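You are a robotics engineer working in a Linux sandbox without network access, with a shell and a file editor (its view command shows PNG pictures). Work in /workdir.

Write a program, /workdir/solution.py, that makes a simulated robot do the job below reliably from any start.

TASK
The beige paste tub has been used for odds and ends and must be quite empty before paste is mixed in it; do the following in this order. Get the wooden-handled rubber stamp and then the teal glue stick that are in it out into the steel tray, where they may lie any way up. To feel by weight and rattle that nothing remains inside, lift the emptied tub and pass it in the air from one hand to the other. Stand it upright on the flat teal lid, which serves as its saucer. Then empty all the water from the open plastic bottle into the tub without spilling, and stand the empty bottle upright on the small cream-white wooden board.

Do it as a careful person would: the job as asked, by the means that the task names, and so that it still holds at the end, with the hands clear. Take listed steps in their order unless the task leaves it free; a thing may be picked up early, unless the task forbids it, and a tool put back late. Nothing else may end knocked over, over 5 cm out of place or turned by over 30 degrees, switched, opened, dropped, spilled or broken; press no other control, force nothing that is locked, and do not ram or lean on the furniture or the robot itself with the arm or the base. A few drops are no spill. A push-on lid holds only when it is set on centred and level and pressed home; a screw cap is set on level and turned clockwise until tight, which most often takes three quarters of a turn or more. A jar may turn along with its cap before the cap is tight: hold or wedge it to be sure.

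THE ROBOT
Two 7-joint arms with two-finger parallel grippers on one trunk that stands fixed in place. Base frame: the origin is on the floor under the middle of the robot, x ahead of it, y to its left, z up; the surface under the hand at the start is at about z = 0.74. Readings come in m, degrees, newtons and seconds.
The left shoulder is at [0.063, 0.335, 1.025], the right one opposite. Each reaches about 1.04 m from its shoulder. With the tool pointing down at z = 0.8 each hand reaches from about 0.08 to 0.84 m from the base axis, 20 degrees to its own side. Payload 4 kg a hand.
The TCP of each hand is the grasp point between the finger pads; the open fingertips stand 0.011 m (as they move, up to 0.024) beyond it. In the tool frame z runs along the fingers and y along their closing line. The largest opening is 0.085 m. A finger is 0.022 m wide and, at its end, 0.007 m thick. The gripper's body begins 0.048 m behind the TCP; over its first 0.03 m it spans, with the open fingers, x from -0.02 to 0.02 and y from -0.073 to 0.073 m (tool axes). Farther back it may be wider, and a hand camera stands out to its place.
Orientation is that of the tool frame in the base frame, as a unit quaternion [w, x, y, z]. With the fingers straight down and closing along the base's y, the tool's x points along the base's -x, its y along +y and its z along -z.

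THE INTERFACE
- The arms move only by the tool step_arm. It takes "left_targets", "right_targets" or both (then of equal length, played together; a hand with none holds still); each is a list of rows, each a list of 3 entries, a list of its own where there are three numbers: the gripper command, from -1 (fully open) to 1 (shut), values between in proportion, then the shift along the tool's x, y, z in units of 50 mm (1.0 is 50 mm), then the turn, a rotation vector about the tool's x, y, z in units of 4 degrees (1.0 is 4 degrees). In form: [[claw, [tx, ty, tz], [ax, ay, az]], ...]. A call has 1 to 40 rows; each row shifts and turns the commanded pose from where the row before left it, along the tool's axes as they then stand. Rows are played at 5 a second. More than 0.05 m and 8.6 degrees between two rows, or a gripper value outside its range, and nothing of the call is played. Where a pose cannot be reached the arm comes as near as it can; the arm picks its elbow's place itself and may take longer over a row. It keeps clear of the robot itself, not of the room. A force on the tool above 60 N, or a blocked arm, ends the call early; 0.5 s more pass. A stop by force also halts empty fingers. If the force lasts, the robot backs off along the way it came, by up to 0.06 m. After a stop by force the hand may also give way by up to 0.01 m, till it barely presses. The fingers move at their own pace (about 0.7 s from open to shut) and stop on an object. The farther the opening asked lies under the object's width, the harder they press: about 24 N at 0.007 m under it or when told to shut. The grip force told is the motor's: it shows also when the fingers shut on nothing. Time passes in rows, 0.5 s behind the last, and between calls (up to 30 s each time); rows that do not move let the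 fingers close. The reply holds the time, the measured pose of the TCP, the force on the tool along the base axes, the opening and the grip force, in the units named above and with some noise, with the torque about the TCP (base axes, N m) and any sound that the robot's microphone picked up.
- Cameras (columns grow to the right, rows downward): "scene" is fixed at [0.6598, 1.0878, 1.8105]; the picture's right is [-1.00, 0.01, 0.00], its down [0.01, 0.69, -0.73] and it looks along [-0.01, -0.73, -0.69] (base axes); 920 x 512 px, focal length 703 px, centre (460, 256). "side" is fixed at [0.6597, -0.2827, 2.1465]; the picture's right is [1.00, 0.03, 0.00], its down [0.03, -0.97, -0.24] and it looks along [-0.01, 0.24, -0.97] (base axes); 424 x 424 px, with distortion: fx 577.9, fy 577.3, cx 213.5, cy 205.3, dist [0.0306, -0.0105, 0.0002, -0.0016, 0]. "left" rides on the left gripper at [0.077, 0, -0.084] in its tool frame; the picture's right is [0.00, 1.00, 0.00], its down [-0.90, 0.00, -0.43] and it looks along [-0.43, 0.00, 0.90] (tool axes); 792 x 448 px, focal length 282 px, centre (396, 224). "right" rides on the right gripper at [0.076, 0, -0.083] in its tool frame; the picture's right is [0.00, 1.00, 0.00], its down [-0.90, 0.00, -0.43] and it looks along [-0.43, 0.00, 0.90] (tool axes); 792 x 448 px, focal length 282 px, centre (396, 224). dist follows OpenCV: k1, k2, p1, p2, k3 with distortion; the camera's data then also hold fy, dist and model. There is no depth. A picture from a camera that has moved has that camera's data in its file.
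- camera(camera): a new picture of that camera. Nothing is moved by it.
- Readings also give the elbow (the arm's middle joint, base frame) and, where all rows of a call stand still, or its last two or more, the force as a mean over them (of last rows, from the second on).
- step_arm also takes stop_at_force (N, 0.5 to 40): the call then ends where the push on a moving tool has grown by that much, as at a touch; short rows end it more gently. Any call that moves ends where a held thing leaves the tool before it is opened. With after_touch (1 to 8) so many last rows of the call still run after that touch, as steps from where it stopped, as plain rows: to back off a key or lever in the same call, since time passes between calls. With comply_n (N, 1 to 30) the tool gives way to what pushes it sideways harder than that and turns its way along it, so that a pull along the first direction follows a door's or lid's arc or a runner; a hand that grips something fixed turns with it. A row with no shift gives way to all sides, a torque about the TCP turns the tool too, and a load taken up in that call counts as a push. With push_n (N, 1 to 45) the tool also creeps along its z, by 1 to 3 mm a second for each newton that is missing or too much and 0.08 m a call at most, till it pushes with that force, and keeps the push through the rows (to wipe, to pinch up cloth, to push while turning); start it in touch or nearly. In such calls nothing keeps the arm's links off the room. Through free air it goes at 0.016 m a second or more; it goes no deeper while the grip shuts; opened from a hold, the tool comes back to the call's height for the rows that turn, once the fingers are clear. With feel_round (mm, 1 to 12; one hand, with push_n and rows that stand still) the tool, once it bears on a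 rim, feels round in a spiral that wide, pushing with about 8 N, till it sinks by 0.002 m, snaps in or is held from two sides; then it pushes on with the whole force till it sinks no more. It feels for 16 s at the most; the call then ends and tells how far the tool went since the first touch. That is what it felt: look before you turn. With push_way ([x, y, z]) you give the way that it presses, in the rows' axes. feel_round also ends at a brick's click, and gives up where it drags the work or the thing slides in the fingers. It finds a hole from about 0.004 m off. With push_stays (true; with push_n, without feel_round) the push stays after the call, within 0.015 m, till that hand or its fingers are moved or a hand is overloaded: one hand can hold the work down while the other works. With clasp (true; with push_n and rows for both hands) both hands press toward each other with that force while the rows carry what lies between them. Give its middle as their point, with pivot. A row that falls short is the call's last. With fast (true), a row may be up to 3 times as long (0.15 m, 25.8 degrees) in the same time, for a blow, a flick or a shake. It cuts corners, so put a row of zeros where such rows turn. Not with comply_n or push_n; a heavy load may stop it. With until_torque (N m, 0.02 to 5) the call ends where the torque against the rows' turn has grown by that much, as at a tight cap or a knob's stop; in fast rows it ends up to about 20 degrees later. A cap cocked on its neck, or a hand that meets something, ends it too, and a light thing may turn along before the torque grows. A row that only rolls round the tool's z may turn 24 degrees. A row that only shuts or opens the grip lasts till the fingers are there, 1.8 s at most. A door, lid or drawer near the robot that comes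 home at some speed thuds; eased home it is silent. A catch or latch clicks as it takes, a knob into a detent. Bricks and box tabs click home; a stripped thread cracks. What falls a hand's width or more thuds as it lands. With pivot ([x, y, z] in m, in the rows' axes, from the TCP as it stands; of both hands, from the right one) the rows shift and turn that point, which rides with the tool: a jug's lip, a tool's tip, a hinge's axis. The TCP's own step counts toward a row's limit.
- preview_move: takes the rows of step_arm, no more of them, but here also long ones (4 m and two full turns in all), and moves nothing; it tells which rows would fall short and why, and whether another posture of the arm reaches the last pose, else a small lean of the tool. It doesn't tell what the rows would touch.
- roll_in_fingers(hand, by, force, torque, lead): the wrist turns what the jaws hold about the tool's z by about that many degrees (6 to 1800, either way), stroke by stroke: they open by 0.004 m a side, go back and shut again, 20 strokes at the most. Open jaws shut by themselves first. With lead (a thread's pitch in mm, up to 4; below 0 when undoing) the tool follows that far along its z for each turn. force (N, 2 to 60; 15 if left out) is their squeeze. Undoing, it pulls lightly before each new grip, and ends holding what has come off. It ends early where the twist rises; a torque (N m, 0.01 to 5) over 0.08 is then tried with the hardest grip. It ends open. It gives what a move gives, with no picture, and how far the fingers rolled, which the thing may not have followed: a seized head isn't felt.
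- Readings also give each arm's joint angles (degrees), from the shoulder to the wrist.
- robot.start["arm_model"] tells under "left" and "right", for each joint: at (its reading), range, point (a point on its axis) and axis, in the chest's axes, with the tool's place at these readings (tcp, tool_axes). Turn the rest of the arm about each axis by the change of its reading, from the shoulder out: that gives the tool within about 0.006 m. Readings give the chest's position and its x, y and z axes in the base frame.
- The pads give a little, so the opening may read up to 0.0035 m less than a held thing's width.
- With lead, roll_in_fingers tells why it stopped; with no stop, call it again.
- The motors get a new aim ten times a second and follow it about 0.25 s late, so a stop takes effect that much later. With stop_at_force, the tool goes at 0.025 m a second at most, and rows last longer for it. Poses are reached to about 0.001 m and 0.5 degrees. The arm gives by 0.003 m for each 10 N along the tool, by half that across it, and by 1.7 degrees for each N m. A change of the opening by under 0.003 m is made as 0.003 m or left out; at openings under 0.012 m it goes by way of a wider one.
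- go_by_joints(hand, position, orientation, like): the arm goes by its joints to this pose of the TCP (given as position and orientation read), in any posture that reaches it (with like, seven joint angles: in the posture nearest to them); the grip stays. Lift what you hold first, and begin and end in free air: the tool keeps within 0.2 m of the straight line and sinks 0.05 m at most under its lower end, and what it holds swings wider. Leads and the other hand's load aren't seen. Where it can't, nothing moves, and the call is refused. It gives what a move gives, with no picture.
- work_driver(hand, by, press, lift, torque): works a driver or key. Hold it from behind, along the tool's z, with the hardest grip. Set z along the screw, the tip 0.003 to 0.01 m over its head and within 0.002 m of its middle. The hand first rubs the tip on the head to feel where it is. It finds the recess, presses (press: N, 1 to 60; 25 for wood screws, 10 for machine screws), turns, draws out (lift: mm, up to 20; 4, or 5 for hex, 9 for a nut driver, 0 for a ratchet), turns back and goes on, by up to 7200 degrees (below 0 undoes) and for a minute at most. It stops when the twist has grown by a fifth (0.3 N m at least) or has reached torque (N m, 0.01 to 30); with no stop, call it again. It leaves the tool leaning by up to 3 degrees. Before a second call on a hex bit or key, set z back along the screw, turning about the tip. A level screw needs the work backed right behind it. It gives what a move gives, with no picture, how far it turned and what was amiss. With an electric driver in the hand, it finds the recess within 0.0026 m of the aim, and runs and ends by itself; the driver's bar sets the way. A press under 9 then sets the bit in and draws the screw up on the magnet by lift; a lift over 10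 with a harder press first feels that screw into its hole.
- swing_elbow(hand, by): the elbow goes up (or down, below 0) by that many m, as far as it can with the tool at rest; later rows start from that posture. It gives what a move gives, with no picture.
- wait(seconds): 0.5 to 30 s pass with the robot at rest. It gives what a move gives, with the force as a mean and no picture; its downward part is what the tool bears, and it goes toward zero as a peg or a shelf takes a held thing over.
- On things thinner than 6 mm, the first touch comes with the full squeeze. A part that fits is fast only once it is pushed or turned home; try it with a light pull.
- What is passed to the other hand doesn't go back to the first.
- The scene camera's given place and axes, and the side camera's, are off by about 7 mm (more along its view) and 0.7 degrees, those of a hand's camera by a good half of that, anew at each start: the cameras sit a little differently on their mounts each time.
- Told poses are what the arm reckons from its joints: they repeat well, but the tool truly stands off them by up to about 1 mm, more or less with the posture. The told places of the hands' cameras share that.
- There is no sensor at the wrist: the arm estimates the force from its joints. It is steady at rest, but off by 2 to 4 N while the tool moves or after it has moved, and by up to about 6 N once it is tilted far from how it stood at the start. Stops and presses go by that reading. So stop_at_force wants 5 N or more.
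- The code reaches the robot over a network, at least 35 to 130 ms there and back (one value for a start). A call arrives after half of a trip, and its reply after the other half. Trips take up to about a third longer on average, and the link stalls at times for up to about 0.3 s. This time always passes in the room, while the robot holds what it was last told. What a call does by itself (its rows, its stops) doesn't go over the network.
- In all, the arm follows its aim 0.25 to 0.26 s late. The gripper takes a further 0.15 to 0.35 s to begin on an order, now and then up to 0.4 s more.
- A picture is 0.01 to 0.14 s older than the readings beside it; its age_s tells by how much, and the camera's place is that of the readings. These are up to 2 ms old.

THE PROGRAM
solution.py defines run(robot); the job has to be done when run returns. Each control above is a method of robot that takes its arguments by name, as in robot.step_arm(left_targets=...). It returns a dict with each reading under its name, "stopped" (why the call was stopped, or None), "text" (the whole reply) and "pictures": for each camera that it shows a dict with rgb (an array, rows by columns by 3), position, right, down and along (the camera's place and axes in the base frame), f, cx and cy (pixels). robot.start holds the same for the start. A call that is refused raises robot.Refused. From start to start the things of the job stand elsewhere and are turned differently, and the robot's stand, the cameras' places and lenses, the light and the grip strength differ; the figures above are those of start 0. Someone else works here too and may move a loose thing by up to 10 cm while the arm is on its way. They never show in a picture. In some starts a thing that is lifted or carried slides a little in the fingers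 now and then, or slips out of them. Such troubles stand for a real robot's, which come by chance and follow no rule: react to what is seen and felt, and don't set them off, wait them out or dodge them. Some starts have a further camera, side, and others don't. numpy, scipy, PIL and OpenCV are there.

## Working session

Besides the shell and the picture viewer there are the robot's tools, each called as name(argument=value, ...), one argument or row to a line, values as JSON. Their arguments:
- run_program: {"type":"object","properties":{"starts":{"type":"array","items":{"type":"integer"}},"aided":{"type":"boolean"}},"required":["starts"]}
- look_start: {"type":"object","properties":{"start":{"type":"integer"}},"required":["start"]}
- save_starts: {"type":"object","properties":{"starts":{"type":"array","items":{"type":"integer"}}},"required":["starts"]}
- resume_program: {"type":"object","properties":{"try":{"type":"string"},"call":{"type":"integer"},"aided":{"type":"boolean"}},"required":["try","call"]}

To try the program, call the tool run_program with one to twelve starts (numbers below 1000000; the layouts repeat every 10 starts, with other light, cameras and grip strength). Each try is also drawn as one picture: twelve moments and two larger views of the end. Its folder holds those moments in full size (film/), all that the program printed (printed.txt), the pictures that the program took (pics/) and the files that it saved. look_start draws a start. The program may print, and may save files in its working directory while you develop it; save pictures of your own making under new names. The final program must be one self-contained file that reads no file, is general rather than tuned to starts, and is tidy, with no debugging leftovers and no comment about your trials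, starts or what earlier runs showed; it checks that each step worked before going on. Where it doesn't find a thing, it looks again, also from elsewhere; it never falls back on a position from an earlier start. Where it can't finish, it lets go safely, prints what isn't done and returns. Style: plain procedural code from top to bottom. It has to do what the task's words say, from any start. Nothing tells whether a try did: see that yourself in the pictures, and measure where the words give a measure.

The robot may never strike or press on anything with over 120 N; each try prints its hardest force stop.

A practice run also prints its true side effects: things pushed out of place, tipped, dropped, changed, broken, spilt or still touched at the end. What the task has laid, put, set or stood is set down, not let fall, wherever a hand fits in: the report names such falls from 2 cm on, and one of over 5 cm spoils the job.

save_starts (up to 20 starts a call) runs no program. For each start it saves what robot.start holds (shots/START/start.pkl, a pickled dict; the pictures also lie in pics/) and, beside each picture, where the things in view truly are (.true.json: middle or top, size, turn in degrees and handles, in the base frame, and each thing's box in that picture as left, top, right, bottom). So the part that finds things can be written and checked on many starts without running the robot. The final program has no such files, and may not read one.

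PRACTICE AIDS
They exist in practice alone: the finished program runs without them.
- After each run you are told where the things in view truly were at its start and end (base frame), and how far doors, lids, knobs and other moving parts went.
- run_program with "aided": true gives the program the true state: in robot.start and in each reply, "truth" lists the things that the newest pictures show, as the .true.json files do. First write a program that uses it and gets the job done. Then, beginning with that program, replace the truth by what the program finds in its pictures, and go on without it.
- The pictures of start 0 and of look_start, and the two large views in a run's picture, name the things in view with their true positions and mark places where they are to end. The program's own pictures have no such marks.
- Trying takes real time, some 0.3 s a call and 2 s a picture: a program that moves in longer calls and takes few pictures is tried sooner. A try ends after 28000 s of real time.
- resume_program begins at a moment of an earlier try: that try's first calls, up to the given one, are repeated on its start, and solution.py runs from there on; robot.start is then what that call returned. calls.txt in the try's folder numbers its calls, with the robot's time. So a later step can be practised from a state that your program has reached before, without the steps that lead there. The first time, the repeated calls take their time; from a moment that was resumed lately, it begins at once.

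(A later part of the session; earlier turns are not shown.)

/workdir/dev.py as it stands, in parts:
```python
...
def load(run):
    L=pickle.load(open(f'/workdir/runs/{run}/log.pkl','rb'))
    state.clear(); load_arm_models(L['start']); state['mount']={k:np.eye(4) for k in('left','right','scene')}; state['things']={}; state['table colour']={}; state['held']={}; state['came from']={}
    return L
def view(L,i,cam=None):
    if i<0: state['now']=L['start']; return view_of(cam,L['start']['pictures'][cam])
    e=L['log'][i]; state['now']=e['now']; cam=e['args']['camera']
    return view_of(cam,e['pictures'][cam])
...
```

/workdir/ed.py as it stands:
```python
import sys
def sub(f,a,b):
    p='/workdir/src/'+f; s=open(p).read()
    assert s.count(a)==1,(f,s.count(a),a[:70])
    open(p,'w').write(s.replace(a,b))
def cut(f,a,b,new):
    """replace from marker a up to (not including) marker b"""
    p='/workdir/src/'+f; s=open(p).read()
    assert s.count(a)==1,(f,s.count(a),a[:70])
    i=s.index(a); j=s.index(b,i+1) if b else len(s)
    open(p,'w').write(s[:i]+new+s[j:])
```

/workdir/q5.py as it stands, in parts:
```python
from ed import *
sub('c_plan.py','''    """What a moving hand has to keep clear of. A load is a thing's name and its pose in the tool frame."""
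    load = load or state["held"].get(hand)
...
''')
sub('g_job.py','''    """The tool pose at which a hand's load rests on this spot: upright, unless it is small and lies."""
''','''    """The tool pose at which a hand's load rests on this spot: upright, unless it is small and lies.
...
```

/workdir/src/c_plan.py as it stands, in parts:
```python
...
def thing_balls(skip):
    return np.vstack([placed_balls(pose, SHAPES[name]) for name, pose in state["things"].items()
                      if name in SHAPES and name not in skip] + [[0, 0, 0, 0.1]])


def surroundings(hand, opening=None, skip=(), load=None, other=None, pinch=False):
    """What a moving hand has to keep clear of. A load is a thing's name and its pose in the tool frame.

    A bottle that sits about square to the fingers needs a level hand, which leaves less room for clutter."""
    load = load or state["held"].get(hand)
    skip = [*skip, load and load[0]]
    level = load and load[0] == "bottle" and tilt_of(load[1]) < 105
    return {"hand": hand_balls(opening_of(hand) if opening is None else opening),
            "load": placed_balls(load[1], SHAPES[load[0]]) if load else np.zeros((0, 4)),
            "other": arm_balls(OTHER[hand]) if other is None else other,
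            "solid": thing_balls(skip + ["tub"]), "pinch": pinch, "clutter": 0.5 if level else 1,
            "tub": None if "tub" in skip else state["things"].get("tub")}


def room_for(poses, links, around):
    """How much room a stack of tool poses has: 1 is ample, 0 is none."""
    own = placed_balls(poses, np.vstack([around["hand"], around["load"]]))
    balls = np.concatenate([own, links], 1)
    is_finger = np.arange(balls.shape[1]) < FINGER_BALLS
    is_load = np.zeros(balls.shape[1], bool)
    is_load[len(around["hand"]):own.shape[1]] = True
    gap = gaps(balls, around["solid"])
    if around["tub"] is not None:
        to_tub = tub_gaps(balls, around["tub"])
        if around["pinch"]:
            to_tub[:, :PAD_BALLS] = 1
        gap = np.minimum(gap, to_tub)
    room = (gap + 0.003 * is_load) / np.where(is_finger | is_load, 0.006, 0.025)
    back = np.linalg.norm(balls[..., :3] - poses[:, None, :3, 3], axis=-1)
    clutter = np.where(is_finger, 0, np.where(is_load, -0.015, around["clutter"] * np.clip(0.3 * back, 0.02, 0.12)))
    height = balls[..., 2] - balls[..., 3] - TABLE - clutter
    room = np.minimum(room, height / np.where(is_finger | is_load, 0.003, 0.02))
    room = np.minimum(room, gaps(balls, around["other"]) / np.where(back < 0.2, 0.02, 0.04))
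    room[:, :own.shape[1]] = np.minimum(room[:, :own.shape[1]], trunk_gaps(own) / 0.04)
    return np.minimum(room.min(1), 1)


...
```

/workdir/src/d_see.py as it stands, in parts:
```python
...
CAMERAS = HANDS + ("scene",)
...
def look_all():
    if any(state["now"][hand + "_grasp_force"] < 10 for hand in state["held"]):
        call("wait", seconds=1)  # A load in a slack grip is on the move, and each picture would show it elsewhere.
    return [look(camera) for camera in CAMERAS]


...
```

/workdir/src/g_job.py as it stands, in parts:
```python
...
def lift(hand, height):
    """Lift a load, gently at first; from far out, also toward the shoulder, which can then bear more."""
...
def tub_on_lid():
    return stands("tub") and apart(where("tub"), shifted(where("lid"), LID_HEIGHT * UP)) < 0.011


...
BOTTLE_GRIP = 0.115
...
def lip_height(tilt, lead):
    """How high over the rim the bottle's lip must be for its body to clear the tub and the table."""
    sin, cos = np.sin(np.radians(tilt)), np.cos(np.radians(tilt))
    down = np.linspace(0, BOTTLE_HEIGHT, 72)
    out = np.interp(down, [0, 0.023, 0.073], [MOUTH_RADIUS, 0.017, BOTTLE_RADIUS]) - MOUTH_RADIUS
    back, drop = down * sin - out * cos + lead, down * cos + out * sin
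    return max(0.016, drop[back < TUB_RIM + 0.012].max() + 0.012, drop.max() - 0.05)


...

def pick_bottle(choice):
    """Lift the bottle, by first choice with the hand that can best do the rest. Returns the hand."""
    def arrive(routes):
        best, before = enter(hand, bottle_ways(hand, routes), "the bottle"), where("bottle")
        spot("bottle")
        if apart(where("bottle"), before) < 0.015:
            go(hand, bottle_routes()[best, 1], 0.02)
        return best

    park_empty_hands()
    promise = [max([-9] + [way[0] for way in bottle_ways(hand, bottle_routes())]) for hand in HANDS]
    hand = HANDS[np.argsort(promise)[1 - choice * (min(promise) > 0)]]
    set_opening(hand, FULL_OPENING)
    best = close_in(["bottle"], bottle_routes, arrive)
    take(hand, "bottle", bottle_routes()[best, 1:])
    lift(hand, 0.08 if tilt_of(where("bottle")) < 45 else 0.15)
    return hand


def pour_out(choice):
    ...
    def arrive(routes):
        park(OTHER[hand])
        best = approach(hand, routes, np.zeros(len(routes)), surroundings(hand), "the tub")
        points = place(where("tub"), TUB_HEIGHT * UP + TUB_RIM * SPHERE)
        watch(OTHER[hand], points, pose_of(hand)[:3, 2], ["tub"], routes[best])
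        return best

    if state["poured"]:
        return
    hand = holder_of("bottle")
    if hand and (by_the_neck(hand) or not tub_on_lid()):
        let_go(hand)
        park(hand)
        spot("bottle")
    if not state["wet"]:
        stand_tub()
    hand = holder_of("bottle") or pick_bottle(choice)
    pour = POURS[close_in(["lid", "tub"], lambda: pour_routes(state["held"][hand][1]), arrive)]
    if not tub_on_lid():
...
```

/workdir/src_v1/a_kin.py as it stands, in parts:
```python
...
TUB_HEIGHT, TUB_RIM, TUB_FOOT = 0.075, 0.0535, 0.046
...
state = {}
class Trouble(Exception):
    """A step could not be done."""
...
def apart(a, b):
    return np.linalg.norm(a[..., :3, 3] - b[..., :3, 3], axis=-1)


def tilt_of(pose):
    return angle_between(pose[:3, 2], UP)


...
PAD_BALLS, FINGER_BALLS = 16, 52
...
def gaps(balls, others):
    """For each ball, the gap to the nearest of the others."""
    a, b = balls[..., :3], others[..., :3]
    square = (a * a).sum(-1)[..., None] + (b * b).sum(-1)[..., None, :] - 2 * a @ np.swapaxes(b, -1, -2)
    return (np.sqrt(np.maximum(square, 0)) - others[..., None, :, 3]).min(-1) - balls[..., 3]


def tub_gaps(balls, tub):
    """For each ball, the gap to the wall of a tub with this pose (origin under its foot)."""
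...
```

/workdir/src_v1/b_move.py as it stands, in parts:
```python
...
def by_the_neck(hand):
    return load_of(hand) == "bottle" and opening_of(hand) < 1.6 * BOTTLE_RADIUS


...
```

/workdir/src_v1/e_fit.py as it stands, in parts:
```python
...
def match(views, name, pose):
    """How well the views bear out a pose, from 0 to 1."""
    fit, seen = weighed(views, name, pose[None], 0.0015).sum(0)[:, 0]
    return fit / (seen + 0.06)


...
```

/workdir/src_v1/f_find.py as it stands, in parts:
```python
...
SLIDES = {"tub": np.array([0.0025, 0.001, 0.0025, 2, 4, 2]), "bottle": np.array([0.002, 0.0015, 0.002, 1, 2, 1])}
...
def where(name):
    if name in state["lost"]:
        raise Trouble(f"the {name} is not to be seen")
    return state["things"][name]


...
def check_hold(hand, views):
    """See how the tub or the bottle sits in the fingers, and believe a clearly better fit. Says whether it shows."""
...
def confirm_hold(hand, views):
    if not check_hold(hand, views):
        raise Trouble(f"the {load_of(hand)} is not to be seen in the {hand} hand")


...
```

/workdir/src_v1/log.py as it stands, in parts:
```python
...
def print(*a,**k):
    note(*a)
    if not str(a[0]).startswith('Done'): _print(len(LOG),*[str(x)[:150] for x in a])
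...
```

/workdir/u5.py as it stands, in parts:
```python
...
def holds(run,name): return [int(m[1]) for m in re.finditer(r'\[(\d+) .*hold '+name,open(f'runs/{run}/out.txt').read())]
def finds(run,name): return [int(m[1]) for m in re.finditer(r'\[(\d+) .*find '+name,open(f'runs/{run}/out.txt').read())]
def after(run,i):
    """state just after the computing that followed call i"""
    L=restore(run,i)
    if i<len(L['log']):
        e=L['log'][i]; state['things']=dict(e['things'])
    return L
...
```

```bash
cd /workdir && awk -F'[[ ]' '$2>=137 && $2<=174' runs/041_start754/out.txt | grep -E "find (lid|tub)|SOUND|a view" | sed -E 's/ +/ /g' | cut -c1-130; python3 - <<'E'
import pickle
L=pickle.load(open('/workdir/runs/041_start754/log.pkl','rb'))['log']
for i in range(136,162):
    e=L[i]
    if e['control']=='camera' and e['args']['camera']!='scene': continue
    n=e['now']
    print(i+1,e['control'],*e['args'].keys(),round(n['t'],1),[round(x,2) for x in n['right_position']],[round(x,2) for x in n['left_position']],n['right_grasp_force'],[(t['name'][:5],t['centre'],t.get('tilt')) for t in e['truth'] or [] if t['name'] in('paste tub','tub lid','water bottle')])
E
python3 - <<'E'
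import pickle,numpy as np
from PIL import Image
L=pickle.load(open('/workdir/runs/041_start754/log.pkl','rb'))['log']
ims=[Image.fromarray(e['pictures'][e['args']['camera']]['rgb']).resize((600,338)) for e in L[143:156] if e['control']=='camera' and e['args']['camera']!='right'][:4]
W=Image.new('RGB',(1200,676))
for k,i in enumerate(ims): W.paste(i,((k%2)*600,(k//2)*338))
W.save('/workdir/v/a.png')
E
```

```text
[144 t293 c101] enter left a view n248 k25 s2.15 1 [0.52, 0.01, 0.92] y-90 p25 dq1
[147 t293 c101] find lid True [0.521, -0.203, 0.74] 0d ERR [-2, -1, 0] true tilt 0 q0.82
[147 t293 c115] find tub True [0.396, -0.121, 0.74] 0d ERR [-2, -1, -1] true tilt 0 q0.54
[151 t323 c119] enter left a view n313 k25 s2.16 1 [0.4, 0.09, 0.91] y-90 p25 dq1
[154 t323 c119] find lid True [0.52, -0.202, 0.74] 0d ERR [-3, 0, 0] true tilt 0 q0.83
[154 t323 c120] find tub True [0.271, -0.016, 0.74] 0d ERR [-3, -2, -1] true tilt 0 q0.63
[158 t335 c121] enter left a view n378 k26 s1.99 1 [0.34, 0.05, 1.02] y-90 p45 dq1
[174 t364 c123] find lid True [0.522, -0.201, 0.74] 0d ERR [-1, 1, 0] true tilt 0 q0.88
[174 t364 c125] find tub True [0.273, -0.016, 0.74] 0d ERR [-1, -2, -1] true tilt 0 q0.62
137 step_arm right_targets 269.4 [0.87, -0.37, 0.85] [0.5, 0.47, 1.1] 26.7 [('paste', [0.522, -0.201, 0.791], 0), ('tub l', [0.523, -0.202, 0.746], 0), ('water', [0.874, -0.363, 0.847], 0)]
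138 wait seconds 270.5 [0.87, -0.37, 0.85] [0.5, 0.47, 1.1] 27.6 [('paste', [0.522, -0.201, 0.791], 0), ('tub l', [0.523, -0.202, 0.746], 0), ('water', [0.874, -0.363, 0.847], 0)]
139 step_arm right_targets 272.6 [0.87, -0.37, 0.86] [0.5, 0.47, 1.1] 27.1 [('paste', [0.522, -0.201, 0.791], 0), ('tub l', [0.523, -0.202, 0.746], 0), ('water', [0.874, -0.362, 0.856], 0)]
140 wait seconds 273.7 [0.87, -0.37, 0.86] [0.5, 0.47, 1.1] 27.2 [('paste', [0.522, -0.201, 0.791], 0), ('tub l', [0.523, -0.202, 0.746], 0), ('water', [0.874, -0.362, 0.856], 0)]
141 step_arm right_targets 276.7 [0.87, -0.37, 0.93] [0.5, 0.47, 1.1] 27.6 [('paste', [0.522, -0.201, 0.791], 0), ('tub l', [0.523, -0.202, 0.746], 0), ('water', [0.876, -0.362, 0.891], 0)]
142 wait seconds 278.4 [0.87, -0.37, 0.93] [0.5, 0.47, 1.1] 27.0 [('paste', [0.522, -0.201, 0.791], 0), ('tub l', [0.523, -0.202, 0.746], 0), ('water', [0.876, -0.362, 0.891], 0)]
143 step_arm right_targets 284.0 [0.47, -0.2, 0.96] [0.5, 0.47, 1.1] 27.3 [('paste', [0.399, -0.121, 0.778], 0), ('tub l', [0.523, -0.202, 0.746], 0), ('water', [0.46, -0.19, 0.916], 14)]
144 step_arm left_targets 292.8 [0.47, -0.2, 0.96] [0.52, 0.01, 0.92] 27.2 [('paste', [0.398, -0.12, 0.778], 0), ('tub l', [0.523, -0.202, 0.746], 0), ('water', [0.46, -0.19, 0.916], 14)]
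147 camera camera 292.8 [0.47, -0.2, 0.96] [0.52, 0.01, 0.92] 27.2 [('paste', [0.398, -0.12, 0.778], 0), ('tub l', [0.523, -0.202, 0.746], 0), ('water', [0.46, -0.19, 0.916], 14)]
148 step_arm left_targets 311.9 [0.47, -0.2, 0.96] [0.5, 0.47, 1.1] 27.2 [('paste', [0.398, -0.12, 0.778], 0), ('tub l', [0.523, -0.202, 0.746], 0), ('water', [0.46, -0.19, 0.916], 14)]
149 wait seconds 313.6 [0.47, -0.2, 0.96] [0.5, 0.47, 1.1] 27.3 [('paste', [0.398, -0.12, 0.778], 0), ('tub l', [0.523, -0.202, 0.746], 0), ('water', [0.46, -0.19, 0.916], 14)]
150 step_arm right_targets 315.9 [0.34, -0.12, 0.95] [0.5, 0.47, 1.1] 27.6 [('paste', [0.274, -0.015, 0.778], 0), ('tub l', [0.523, -0.202, 0.746], 0), ('water', [0.333, -0.107, 0.906], 18)]
151 step_arm left_targets 322.7 [0.34, -0.12, 0.95] [0.4, 0.09, 0.91] 28.2 [('paste', [0.274, -0.014, 0.778], 0), ('tub l', [0.523, -0.202, 0.746], 0), ('water', [0.333, -0.108, 0.905], 18)]
154 camera camera 322.7 [0.34, -0.12, 0.95] [0.4, 0.09, 0.91] 28.2 [('paste', [0.274, -0.014, 0.778], 0), ('tub l', [0.523, -0.202, 0.746], 0), ('water', [0.333, -0.108, 0.905], 18)]
155 step_arm left_targets 327.5 [0.34, -0.12, 0.95] [0.5, 0.47, 1.1] 28.1 [('paste', [0.274, -0.014, 0.778], 0), ('tub l', [0.523, -0.202, 0.746], 0), ('water', [0.333, -0.108, 0.905], 18)]
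156 wait seconds 328.8 [0.34, -0.12, 0.95] [0.5, 0.47, 1.1] 28.0 [('paste', [0.274, -0.014, 0.778], 0), ('tub l', [0.523, -0.202, 0.746], 0), ('water', [0.333, -0.108, 0.905], 18)]
157 step_arm right_targets 329.5 [0.34, -0.12, 0.95] [0.5, 0.47, 1.1] 27.8 [('paste', [0.274, -0.014, 0.778], 0), ('tub l', [0.523, -0.202, 0.746], 0), ('water', [0.333, -0.108, 0.905], 18)]
158 step_arm left_targets 334.6 [0.34, -0.12, 0.95] [0.34, 0.05, 1.02] 27.1 [('paste', [0.274, -0.014, 0.778], 0), ('tub l', [0.523, -0.202, 0.746], 0), ('water', [0.333, -0.108, 0.905], 18)]
161 camera camera 334.6 [0.34, -0.12, 0.95] [0.34, 0.05, 1.02] 27.1 [('paste', [0.274, -0.014, 0.778], 0), ('tub l', [0.523, -0.202, 0.746], 0), ('water', [0.333, -0.108, 0.905], 18)]
162 step_arm left_targets 340.4 [0.34, -0.12, 0.95] [0.5, 0.47, 1.1] 27.6 [('paste', [0.274, -0.014, 0.778], 0), ('tub l', [0.523, -0.202, 0.746], 0), ('water', [0.333, -0.108, 0.905], 18)]
```

View /workdir/v/a.png

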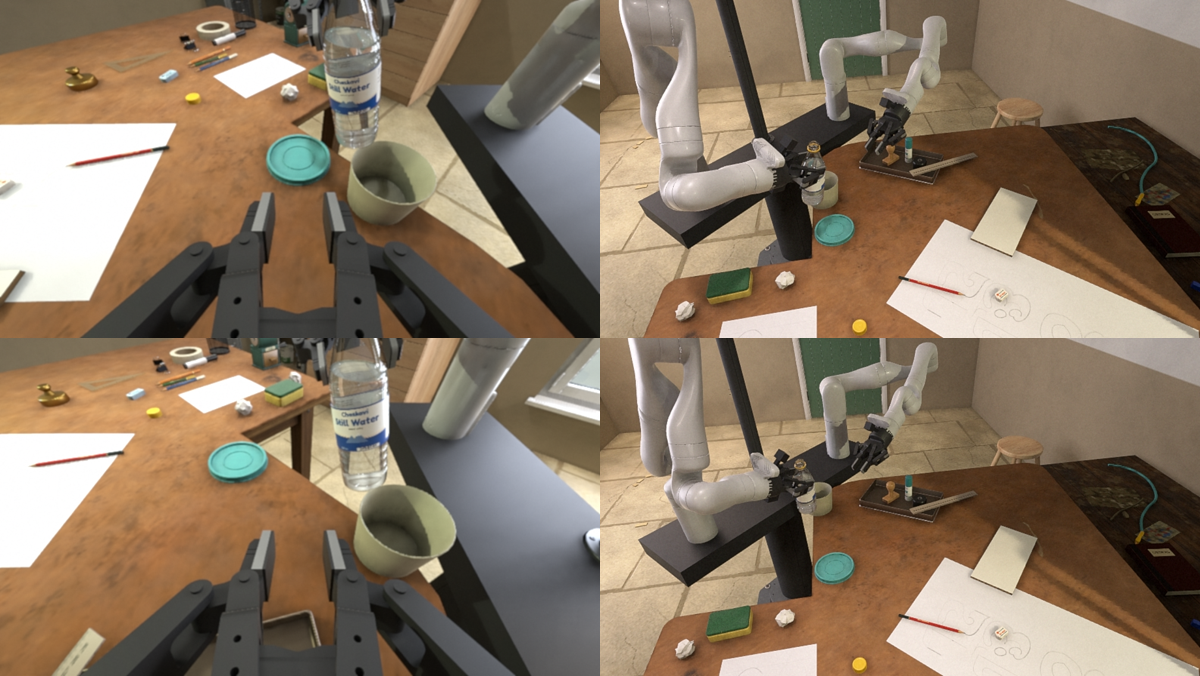

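```bash
cd /workdir && cat > q7.py <<'E'
from dev import *
import dev
def test(run,first=True):
    L=load(run); S=dev.state; S['mount']=L['calib']; S['table colour']=L['colour']; S['lost']=set()
    i=[k for k,e in enumerate(L['log']) if 'pour_out' in e['stack'] and e['held'] and e['control']=='camera' and list(e['held'].values())[0][0]=='bottle'][0]
    e=L['log'][i]; hand=list(e['held'])[0]; V={L['log'][k]['args']['camera']:view(L,k) for k in (i,i+1,i+2)}; R=[]
    for cams in (CAMERAS,(hand,'scene')):
        S['things']=dict(e['things']); S['held']=dict(e['held']); vs=[{k:v for k,v in V[c].items() if k not in('layers for','layers')} for c in cams]
        ok=check_hold(hand,vs); p=S['things']['bottle']; R.append((ok,match(vs,'bottle',p),p))
    b=e['things']['bottle']
    print(run,R[1][0],f"q {R[0][1]:.2f} {R[1][1]:.2f} foot moved {apart(R[0][2],b)*1000:.0f} {apart(R[1][2],b)*1000:.0f} diff {apart(R[0][2],R[1][2])*1000:.0f}",flush=True)
for r in sorted(glob.glob('runs/04[01]_*')+glob.glob('runs/03[2349]_*')): test(r[5:])
E
timeout 570 python3 q7.py
```

```text
032_start162 True q 0.57 0.62 foot moved 0 0 diff 0
032_start166 True q 0.54 0.59 foot moved 2 2 diff 0
032_start167 True q 0.61 0.61 foot moved 5 5 diff 1
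032_start168 True q 0.53 0.61 foot moved 3 3 diff 5
032_start169 True q 0.61 0.66 foot moved 7 5 diff 3
032_start174 True q 0.62 0.65 foot moved 0 1 diff 1
033_start170 True q 0.56 0.62 foot moved 5 5 diff 2
033_start171 True q 0.60 0.61 foot moved 5 6 diff 1
033_start172 True q 0.57 0.61 foot moved 2 2 diff 0
033_start173 True q 0.59 0.58 foot moved 0 0 diff 0
033_start175 True q 0.55 0.68 foot moved 0 3 diff 3
033_start176 True q 0.68 0.70 foot moved 2 2 diff 2
034_start180 True q 0.59 0.62 foot moved 6 6 diff 4
034_start181 True q 0.62 0.60 foot moved 5 2 diff 7
039_start643 True q 0.59 0.53 foot moved 4 0 diff 4
039_start754 True q 0.63 0.64 foot moved 4 4 diff 1
040_start181 True q 0.65 0.68 foot moved 41 39 diff 2
040_start184 True q 0.61 0.65 foot moved 0 4 diff 4
040_start189 True q 0.66 0.76 foot moved 39 37 diff 2
040_start643 True q 0.62 0.64 foot moved 0 0 diff 0
041_start102 True q 0.59 0.60 foot moved 1 0 diff 1
041_start158 True q 0.58 0.54 foot moved 4 0 diff 4
041_start643 True q 0.63 0.59 foot moved 2 0 diff 2
041_start754 True q 0.58 0.59 foot moved 37 37 diff 4
```

```bash
cd /workdir && cat > q8.py <<'E'
from ed import *
sub('g_job.py','''    """How high over the rim the bottle's lip must be for its body to clear the tub and the table."""
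''','''    """How high over the rim the bottle's lip must be for its body to clear the tub and the table.

    While it is nearly upright, there is also room for it to slide down in the fingers."""
''')
sub('g_job.py','''    return max(0.016, drop[back < TUB_RIM + 0.012].max() + 0.012, drop.max() - 0.05)
''','''    least = max(0.016, drop[back < TUB_RIM + 0.012].max() + 0.012, drop.max() - 0.05)
    return least + np.interp(tilt, [15, 50], [0.06, 0])
''')
sub('g_job.py','''def pick_bottle(choice):
''','''def mind_slide(hand):
    """Look at the bottle in a hand: where it has slid or swung far, what was planned for it no longer holds."""
    before = where("bottle")
    if check_hold(hand, look_all()) and apart(where("bottle"), before) > 0.02:
        raise Trouble(f"the bottle has slid in the {hand} hand")


def held_too_high(hand):
    return by_the_neck(hand) or np.linalg.inv(state["held"][hand][1])[2, 3] > BOTTLE_GRIP + 0.02


def pick_bottle(choice):
''')
sub('g_job.py','''    lift(hand, 0.08 if tilt_of(where("bottle")) < 45 else 0.15)
''','''    lift(hand, 0.1 if tilt_of(where("bottle")) < 45 else 0.15)
    mind_slide(hand)
''')
sub('g_job.py','''["tub"], routes[best])
        return best
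''','''["tub"], routes[best])
        mind_slide(hand)
        return best
''')
sub('g_job.py','''    if hand and (by_the_neck(hand) or not tub_on_lid()):''','''    if hand and (held_too_high(hand) or not tub_on_lid()):''')
sub('c_plan.py','''"solid": thing_balls(skip + ["tub"]), "pinch": pinch, "clutter": 0.5 if level else 1,
''','''"solid": thing_balls(skip + ["tub"]), "pinch": pinch, "clutter": 0.5 if level else 1,
            "sway": 0.035 if load and load[0] in SLIDES else 0.006,
''')
cut('c_plan.py','''    gap = gaps(balls, around["solid"])
''','''    back = np.linalg.norm(balls''','''    ample = np.where(is_finger | is_load, 0.006, 0.025)
    room = (gaps(balls, around["solid"]) + 0.003 * is_load) / np.where(is_load, around["sway"], ample)
    if around["tub"] is not None:
        to_tub = tub_gaps(balls, around["tub"])
        if around["pinch"]:
            to_tub[:, :PAD_BALLS] = 1
        room = np.minimum(room, (to_tub + 0.003 * is_load) / ample)
''')
E
python3 q8.py; ./mk.sh dev; sed -n '/^def pour_out/,/^def stand_bottle/p' src/g_job.py; cat sim.py | head -70
```

```text
1833 solution.py
def pour_out(choice):
    """Tip the bottle slowly about its lip over the tub, checking the hold on the way, and let it drain."""
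    def arrive(routes):
        park(OTHER[hand])
        best = approach(hand, routes, np.zeros(len(routes)), surroundings(hand), "the tub")
        points = place(where("tub"), TUB_HEIGHT * UP + TUB_RIM * SPHERE)
        watch(OTHER[hand], points, pose_of(hand)[:3, 2], ["tub"], routes[best])
        mind_slide(hand)
        return best

    if state["poured"]:
        return
    hand = holder_of("bottle")
    if hand and (held_too_high(hand) or not tub_on_lid()):
        let_go(hand)
        park(hand)
        spot("bottle")
    if not state["wet"]:
        stand_tub()
    hand = holder_of("bottle") or pick_bottle(choice)
    pour = POURS[close_in(["lid", "tub"], lambda: pour_routes(state["held"][hand][1]), arrive)]
    if not tub_on_lid():
        raise Trouble("the tub does not stand on the lid")
    confirm_hold(hand, look_all())
    state["wet"] = True
    try:
        for tilts in (range(15, 51, 5), range(50, 76), range(75, 101), range(100, 136, 2)):
            go(hand, pour_route(state["held"][hand][1], pour, tilts), 0.012, 5.5)
            check_hold(hand, look_all())
        go(hand, pour_route(state["held"][hand][1], pour, [135]), 0.012, 5.5)
        call("wait", seconds=5)
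        state["poured"] = tilt_of(where("bottle")) > 125
    finally:
        if load_of(hand):
            tilts = np.linspace(min(tilt_of(where("bottle")), 130), 15, 24)
            go(hand, pour_route(state["held"][hand][1], pour, tilts), 0.03, 6)
    if not state["poured"]:
        raise Trouble("the bottle has not been tipped far enough")


def stand_bottle(choice):
"""kinematic dry run of the planner on random layouts: sim.py from to [wide]"""
exec(open('dev.py').read())
import time
L0=restore2('031_start160',9); START={k:v for k,v in L0['start'].items() if k!='pictures'}; BASE=dict(state['first poses']); SPOTS=state['tray spots']
GRAB={'stamp':0.028,'glue':0.0235,'tub':0.0063,'bottle':0.06}
class Fake:
    class Refused(Exception): pass
    def __init__(s): s.start=START; s.q={h:np.array(START[h+'_joint angles'],float) for h in HANDS}; s.w={h:0.085 for h in HANDS}; s.n=0
    def reply(s):
        r={'stopped':None}
        for h in HANDS:
            p=forward(h,s.q[h][None])[0][0]; x,y,z,w=Rotation.from_matrix(p[:3,:3]).as_quat()
            r.update({h+'_position':p[:3,3],h+'_orientation':[w,x,y,z],h+'_joint angles':s.q[h].copy(),h+'_gripper_width':s.w[h]})
        return r
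    def wait(s,seconds): return s.reply()
    def go_by_joints(s,hand,position,orientation,like=None):
        if like is None: raise s.Refused('no like')
        s.q[hand]=np.array(like); NOTES.append('J'); return s.reply()
    def step_arm(s,left_targets=None,right_targets=None,**o):
        h='left' if left_targets else 'right'; p=forward(h,s.q[h][None])[0][0]
        for c,t,a in left_targets or right_targets:
            p=p@frame(Rotation.from_rotvec(np.array(a)*4,degrees=True).as_matrix(),np.array(t)*0.05)
            s.q[h]=inverse(h,p[None],s.q[h][None],10)[0][0]
            w=(1-c)/2*FULL_OPENING
            if w>0.001: s.w[h]=w
            elif s.w[h]>0.012 and not load_of(h) and TAKING: s.w[h]=GRAB[TAKING[0]]
            elif not load_of(h): s.w[h]=0
        return s.reply()
TAKING=[]; NOTES=[]
_take=take
def take(hand,name,route):
    TAKING.append(name); NOTES.append(hand[0]+name[0])
    try: _take(hand,name,route)
    finally: TAKING.clear()
_enter=enter
def enter(hand,ways,what):
    k=_enter(hand,ways,what); s=[w for w in ways if w[1]==k][0][0]
    if s<(1.5 if what=='the bottle' else 0.3 if what!='a view' else 1): NOTES.append(f'[{what} {s:.2f}]')
    return k
def touch_down(hand,expected): go(hand,expected,0.01)
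def find(name,views,anywhere=False): return True
def check_hold(hand,views): return True
def look(c): return None
def survey():
    state["asked"]={h:0.0 for h in HANDS}
    for x, z, yaw, pitch in ((0.42, 1.1, 90, 90), (0.51, 1.09, 10, 50)):
        for hand, side in zip(HANDS, (1, -1)): go(hand, tool([x, 0.21 * side, z], -yaw * side, pitch), 0.04, 8)
    state['things'].update(LAY); state['first poses']=dict(LAY); state['tray spots']=SPOTS
_print=print
def print(*a):
    if not a[0].startswith('Done'): NOTES.append('{'+' '.join(a).replace('Trying again, as ','')+'}')
def layout(seed,wide):
    r=np.random.default_rng(seed)
    while True:
        tub=np.array([r.uniform(0.605,0.69),r.uniform(-0.145,-0.065),TABLE]); d=tub-BASE['tub'][:3,3]
        T={n:shifted(p,d) for n,p in BASE.items()}; k=r.uniform(0,1)
        T['lid']=frame(np.eye(3),tub+[-0.12-0.19*k+r.uniform(-.015,.015),-0.095+0.18*k+r.uniform(-.015,.015),0])
        T['bottle']=frame(np.eye(3),tub+[r.uniform(-0.1,0.25),r.uniform(-0.28,-0.14),0])
        T['board']=frame(turn(UP,r.uniform(0,180)),tub+[r.uniform(0.15,0.36),r.uniform(0.19,0.35),0]); moved=''
        if wide:
            moved=r.choice(['tub','lid','bottle','board','tray']); by=r.uniform(0.05,0.1)*heading(np.float64(r.uniform(0,360)))
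            for n in [moved]+(['stamp','glue'] if moved=='tub' else []): T[n]=shifted(T[n],by)
        P={n:T[n][:2,3] for n in T}; D=lambda a,b:np.linalg.norm(P[a]-P[b])
        intray=lambda n,m:(np.abs(local(T['tray'],T[n][:3,3])[:2])<np.array(TRAY_SIZE)/2+m).all()
        if D('tub','lid')>0.125 and D('bottle','lid')>0.11 and D('bottle','tub')>0.11 and D('board','tray')>0.27 and not intray('lid',0.06) and not intray('tub',0.06) and P['lid'][0]>0.29 and np.hypot(*P['board'])<1.07 and np.hypot(*P['bottle'])<1.0: return T,moved
if __name__=='__main__':
  for seed in (range(int(sys.argv[1]),int(sys.argv[2])) if sys.argv[1][0]!='[' else eval(sys.argv[1])):
    LAY,moved=layout(seed,len(sys.argv)>3); NOTES.clear(); t=time.process_time(); run(Fake())
    _print(seed,moved,*[n[:2]+str(LAY[n][:2,3].round(2).tolist()).replace(' ','') for n in ('tub','lid','bottle','board')],' '.join(NOTES)[:400],f'{time.process_time()-t:.0f}s',flush=True)
```

```bash
cd /workdir && python3 - <<'E'
from ed import *
sub('g_job.py','''    if check_hold(hand, look_all()) and apart(where("bottle"), before) > 0.02:
''','''    confirm_hold(hand, look_all())
    if apart(where("bottle"), before) > 0.02:
''')
sub('g_job.py','''        raise Trouble("the tub does not stand on the lid")
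    confirm_hold(hand, look_all())
''','''        raise Trouble("the tub does not stand on the lid")
''')
E
sed -i "s/h+'_gripper_width':s.w\[h\]})/h+'_gripper_width':s.w[h],h+'_grasp_force':30})/" sim.py
(OMP_NUM_THREADS=1 OPENBLAS_NUM_THREADS=1 timeout 570 python3 sim.py 0 11 > s0.txt 2>&1 &  OMP_NUM_THREADS=1 OPENBLAS_NUM_THREADS=1 timeout 570 python3 sim.py 11 22 > s1.txt 2>&1; wait); cat s0.txt s1.txt | sed -E 's/tu\[[^]]*\] //; s/ +/ /g' | cut -c1-170
```

```text
0 li[0.52,-0.2] bo[0.88,-0.32] bo[0.92,0.22] rs rg rt J lt J rb [the board 0.24] 47s
1 li[0.51,-0.14] bo[0.7,-0.23] bo[0.91,0.13] rs rg rt lt lb 63s
2 li[0.34,-0.07] bo[0.78,-0.37] bo[0.83,0.17] rs rg rt lt J J rb 61s
3 li[0.34,-0.09] bo[0.66,-0.34] bo[0.92,0.08] rs rg rt lt J lb 39s
4 li[0.37,-0.02] bo[0.72,-0.27] bo[1.02,0.17] rs rg rt lt lb 41s
5 li[0.45,-0.1] bo[0.71,-0.3] bo[0.83,0.27] rs rg rt lt lb 44s
6 li[0.46,-0.13] bo[0.77,-0.3] bo[0.94,0.09] rs rg rt J lt J rb 60s
7 li[0.38,-0.03] bo[0.86,-0.35] bo[0.98,0.19] rs rg rt lt rb J lb 67s
8 li[0.46,-0.09] bo[0.67,-0.28] bo[0.81,0.2] rs rg rt lt lb 62s
9 li[0.45,-0.1] bo[0.9,-0.28] bo[0.83,0.14] rs rg rt J lt J rb 40s
11 li[0.37,-0.1] bo[0.84,-0.38] bo[0.97,0.18] rs rg rt J lt J J rb 48s
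12 li[0.46,-0.13] bo[0.61,-0.26] bo[0.96,0.26] rs rg rt lt lb 65s
13 li[0.4,-0.04] bo[0.91,-0.27] bo[1.02,0.27] rs rg rt lt rb lb 65s
14 li[0.43,-0.08] bo[0.77,-0.29] bo[0.92,0.17] rs rg rt J lt J rb J 34s
15 li[0.46,-0.11] bo[0.62,-0.26] bo[0.91,0.27] rs rg rt lt lb 43s
16 li[0.48,-0.14] bo[0.87,-0.28] bo[0.85,0.15] rs rg rt lt J rb J 43s
17 li[0.45,-0.14] bo[0.71,-0.35] bo[0.98,0.06] rs rg rt J lt J rb 57s
18 li[0.45,-0.12] bo[0.74,-0.28] bo[0.89,0.12] rs rg rt lt rb 63s
19 li[0.46,-0.12] bo[0.79,-0.24] bo[0.86,0.27] rs rg rt lt rb 61s
20 li[0.49,-0.18] bo[0.55,-0.37] bo[0.92,0.15] rs rg rt J lt J J rb 46s
```

```bash
cd /workdir && ls && cat mk.sh && cat sm.sh && wc -l src/*.py
```

```text
__pycache__
an1.py
an2.py
an3.py
an4.py
an5.py
base.py
cal008.pkl
dev.py
dump.py
e1.py
e10.py
e11.py
e12.py
e13.py
e14.py
e15.py
e16.py
e2.py
e3.py
e4.py
e5.py
e6.py
e7.py
e8.py
e9.py
ed.py
ex1.py
ex2.py
ex3.py
ex4.py
ex5.py
ex5b.py
ex6.py
ex6b.py
ex7.py
final_v1.py
h.py
hh.py
hl.py
hook.py
hs.py
lg.sh
m.py
mk.sh
mont.py
o0.txt
o1.txt
pics
q1.py
q2.py
q3.py
q4.py
q5.py
q6.py
q7.py
q8.py
res.py
runs
s0.txt
s1.txt
shots
sim.py
sm.sh
solution.py
src
src_014
src_old
src_v1
start0
summ.py
t1.py
t10.py
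t11.py
t12.py
t13.py
t14.py
t15.py
t16.py
t17.py
t2.py
t3.py
t4.py
t5.py
t6.py
t7.py
t8.py
t9.py
u1.py
u10.py
u11.py
u12.py
u2.py
u3.py
u4.py
u5.py
u6.py
u7.py
u8.py
u9.py
v
w1.py
w2.py
w3.py
w4.py
w5.py
w6.py
w7.py
w8.py
w9.py
x1.py
x2.py
y1.py
y10.py
y2.py
y3.py
y4.py
y5.py
y6.py
y7.py
y8.py
y9.py
z1.py
z2.py
#!/bin/bash
# mk.sh [dev [hook.py]]
cd /workdir; cat src/[a-g]_*.py > solution.py
if [ "$1" = dev ]; then cat src/log.py $2 >> solution.py; fi
python3 -c "import ast;ast.parse(open('/workdir/solution.py').read())" && wc -l solution.py
#!/bin/bash
python3 summ.py "$@" | sed -E 's/[0-9]+:touch -?[0-4]\.[0-9]\/2;? ?//g' | cut -c1-460
for p in "$@"; do grep -H "enter .* the bottle" runs/$p*/out.txt | sed -E 's/runs.([0-9]+)_start([0-9]+).* (left|right) the bottle .* (s[-0-9.]+) (.) .*(dq[0-9]+)/\2 \3 \4 \6/' | tr '\n' ';'; done
  274 src/a_kin.py
  109 src/b_move.py
  216 src/c_plan.py
   75 src/d_see.py
   54 src/d_zcal.py
   33 src/dbg.py
  291 src/e_fit.py
  223 src/f_find.py
  523 src/g_job.py
   68 src/log.py
 1866 total
```

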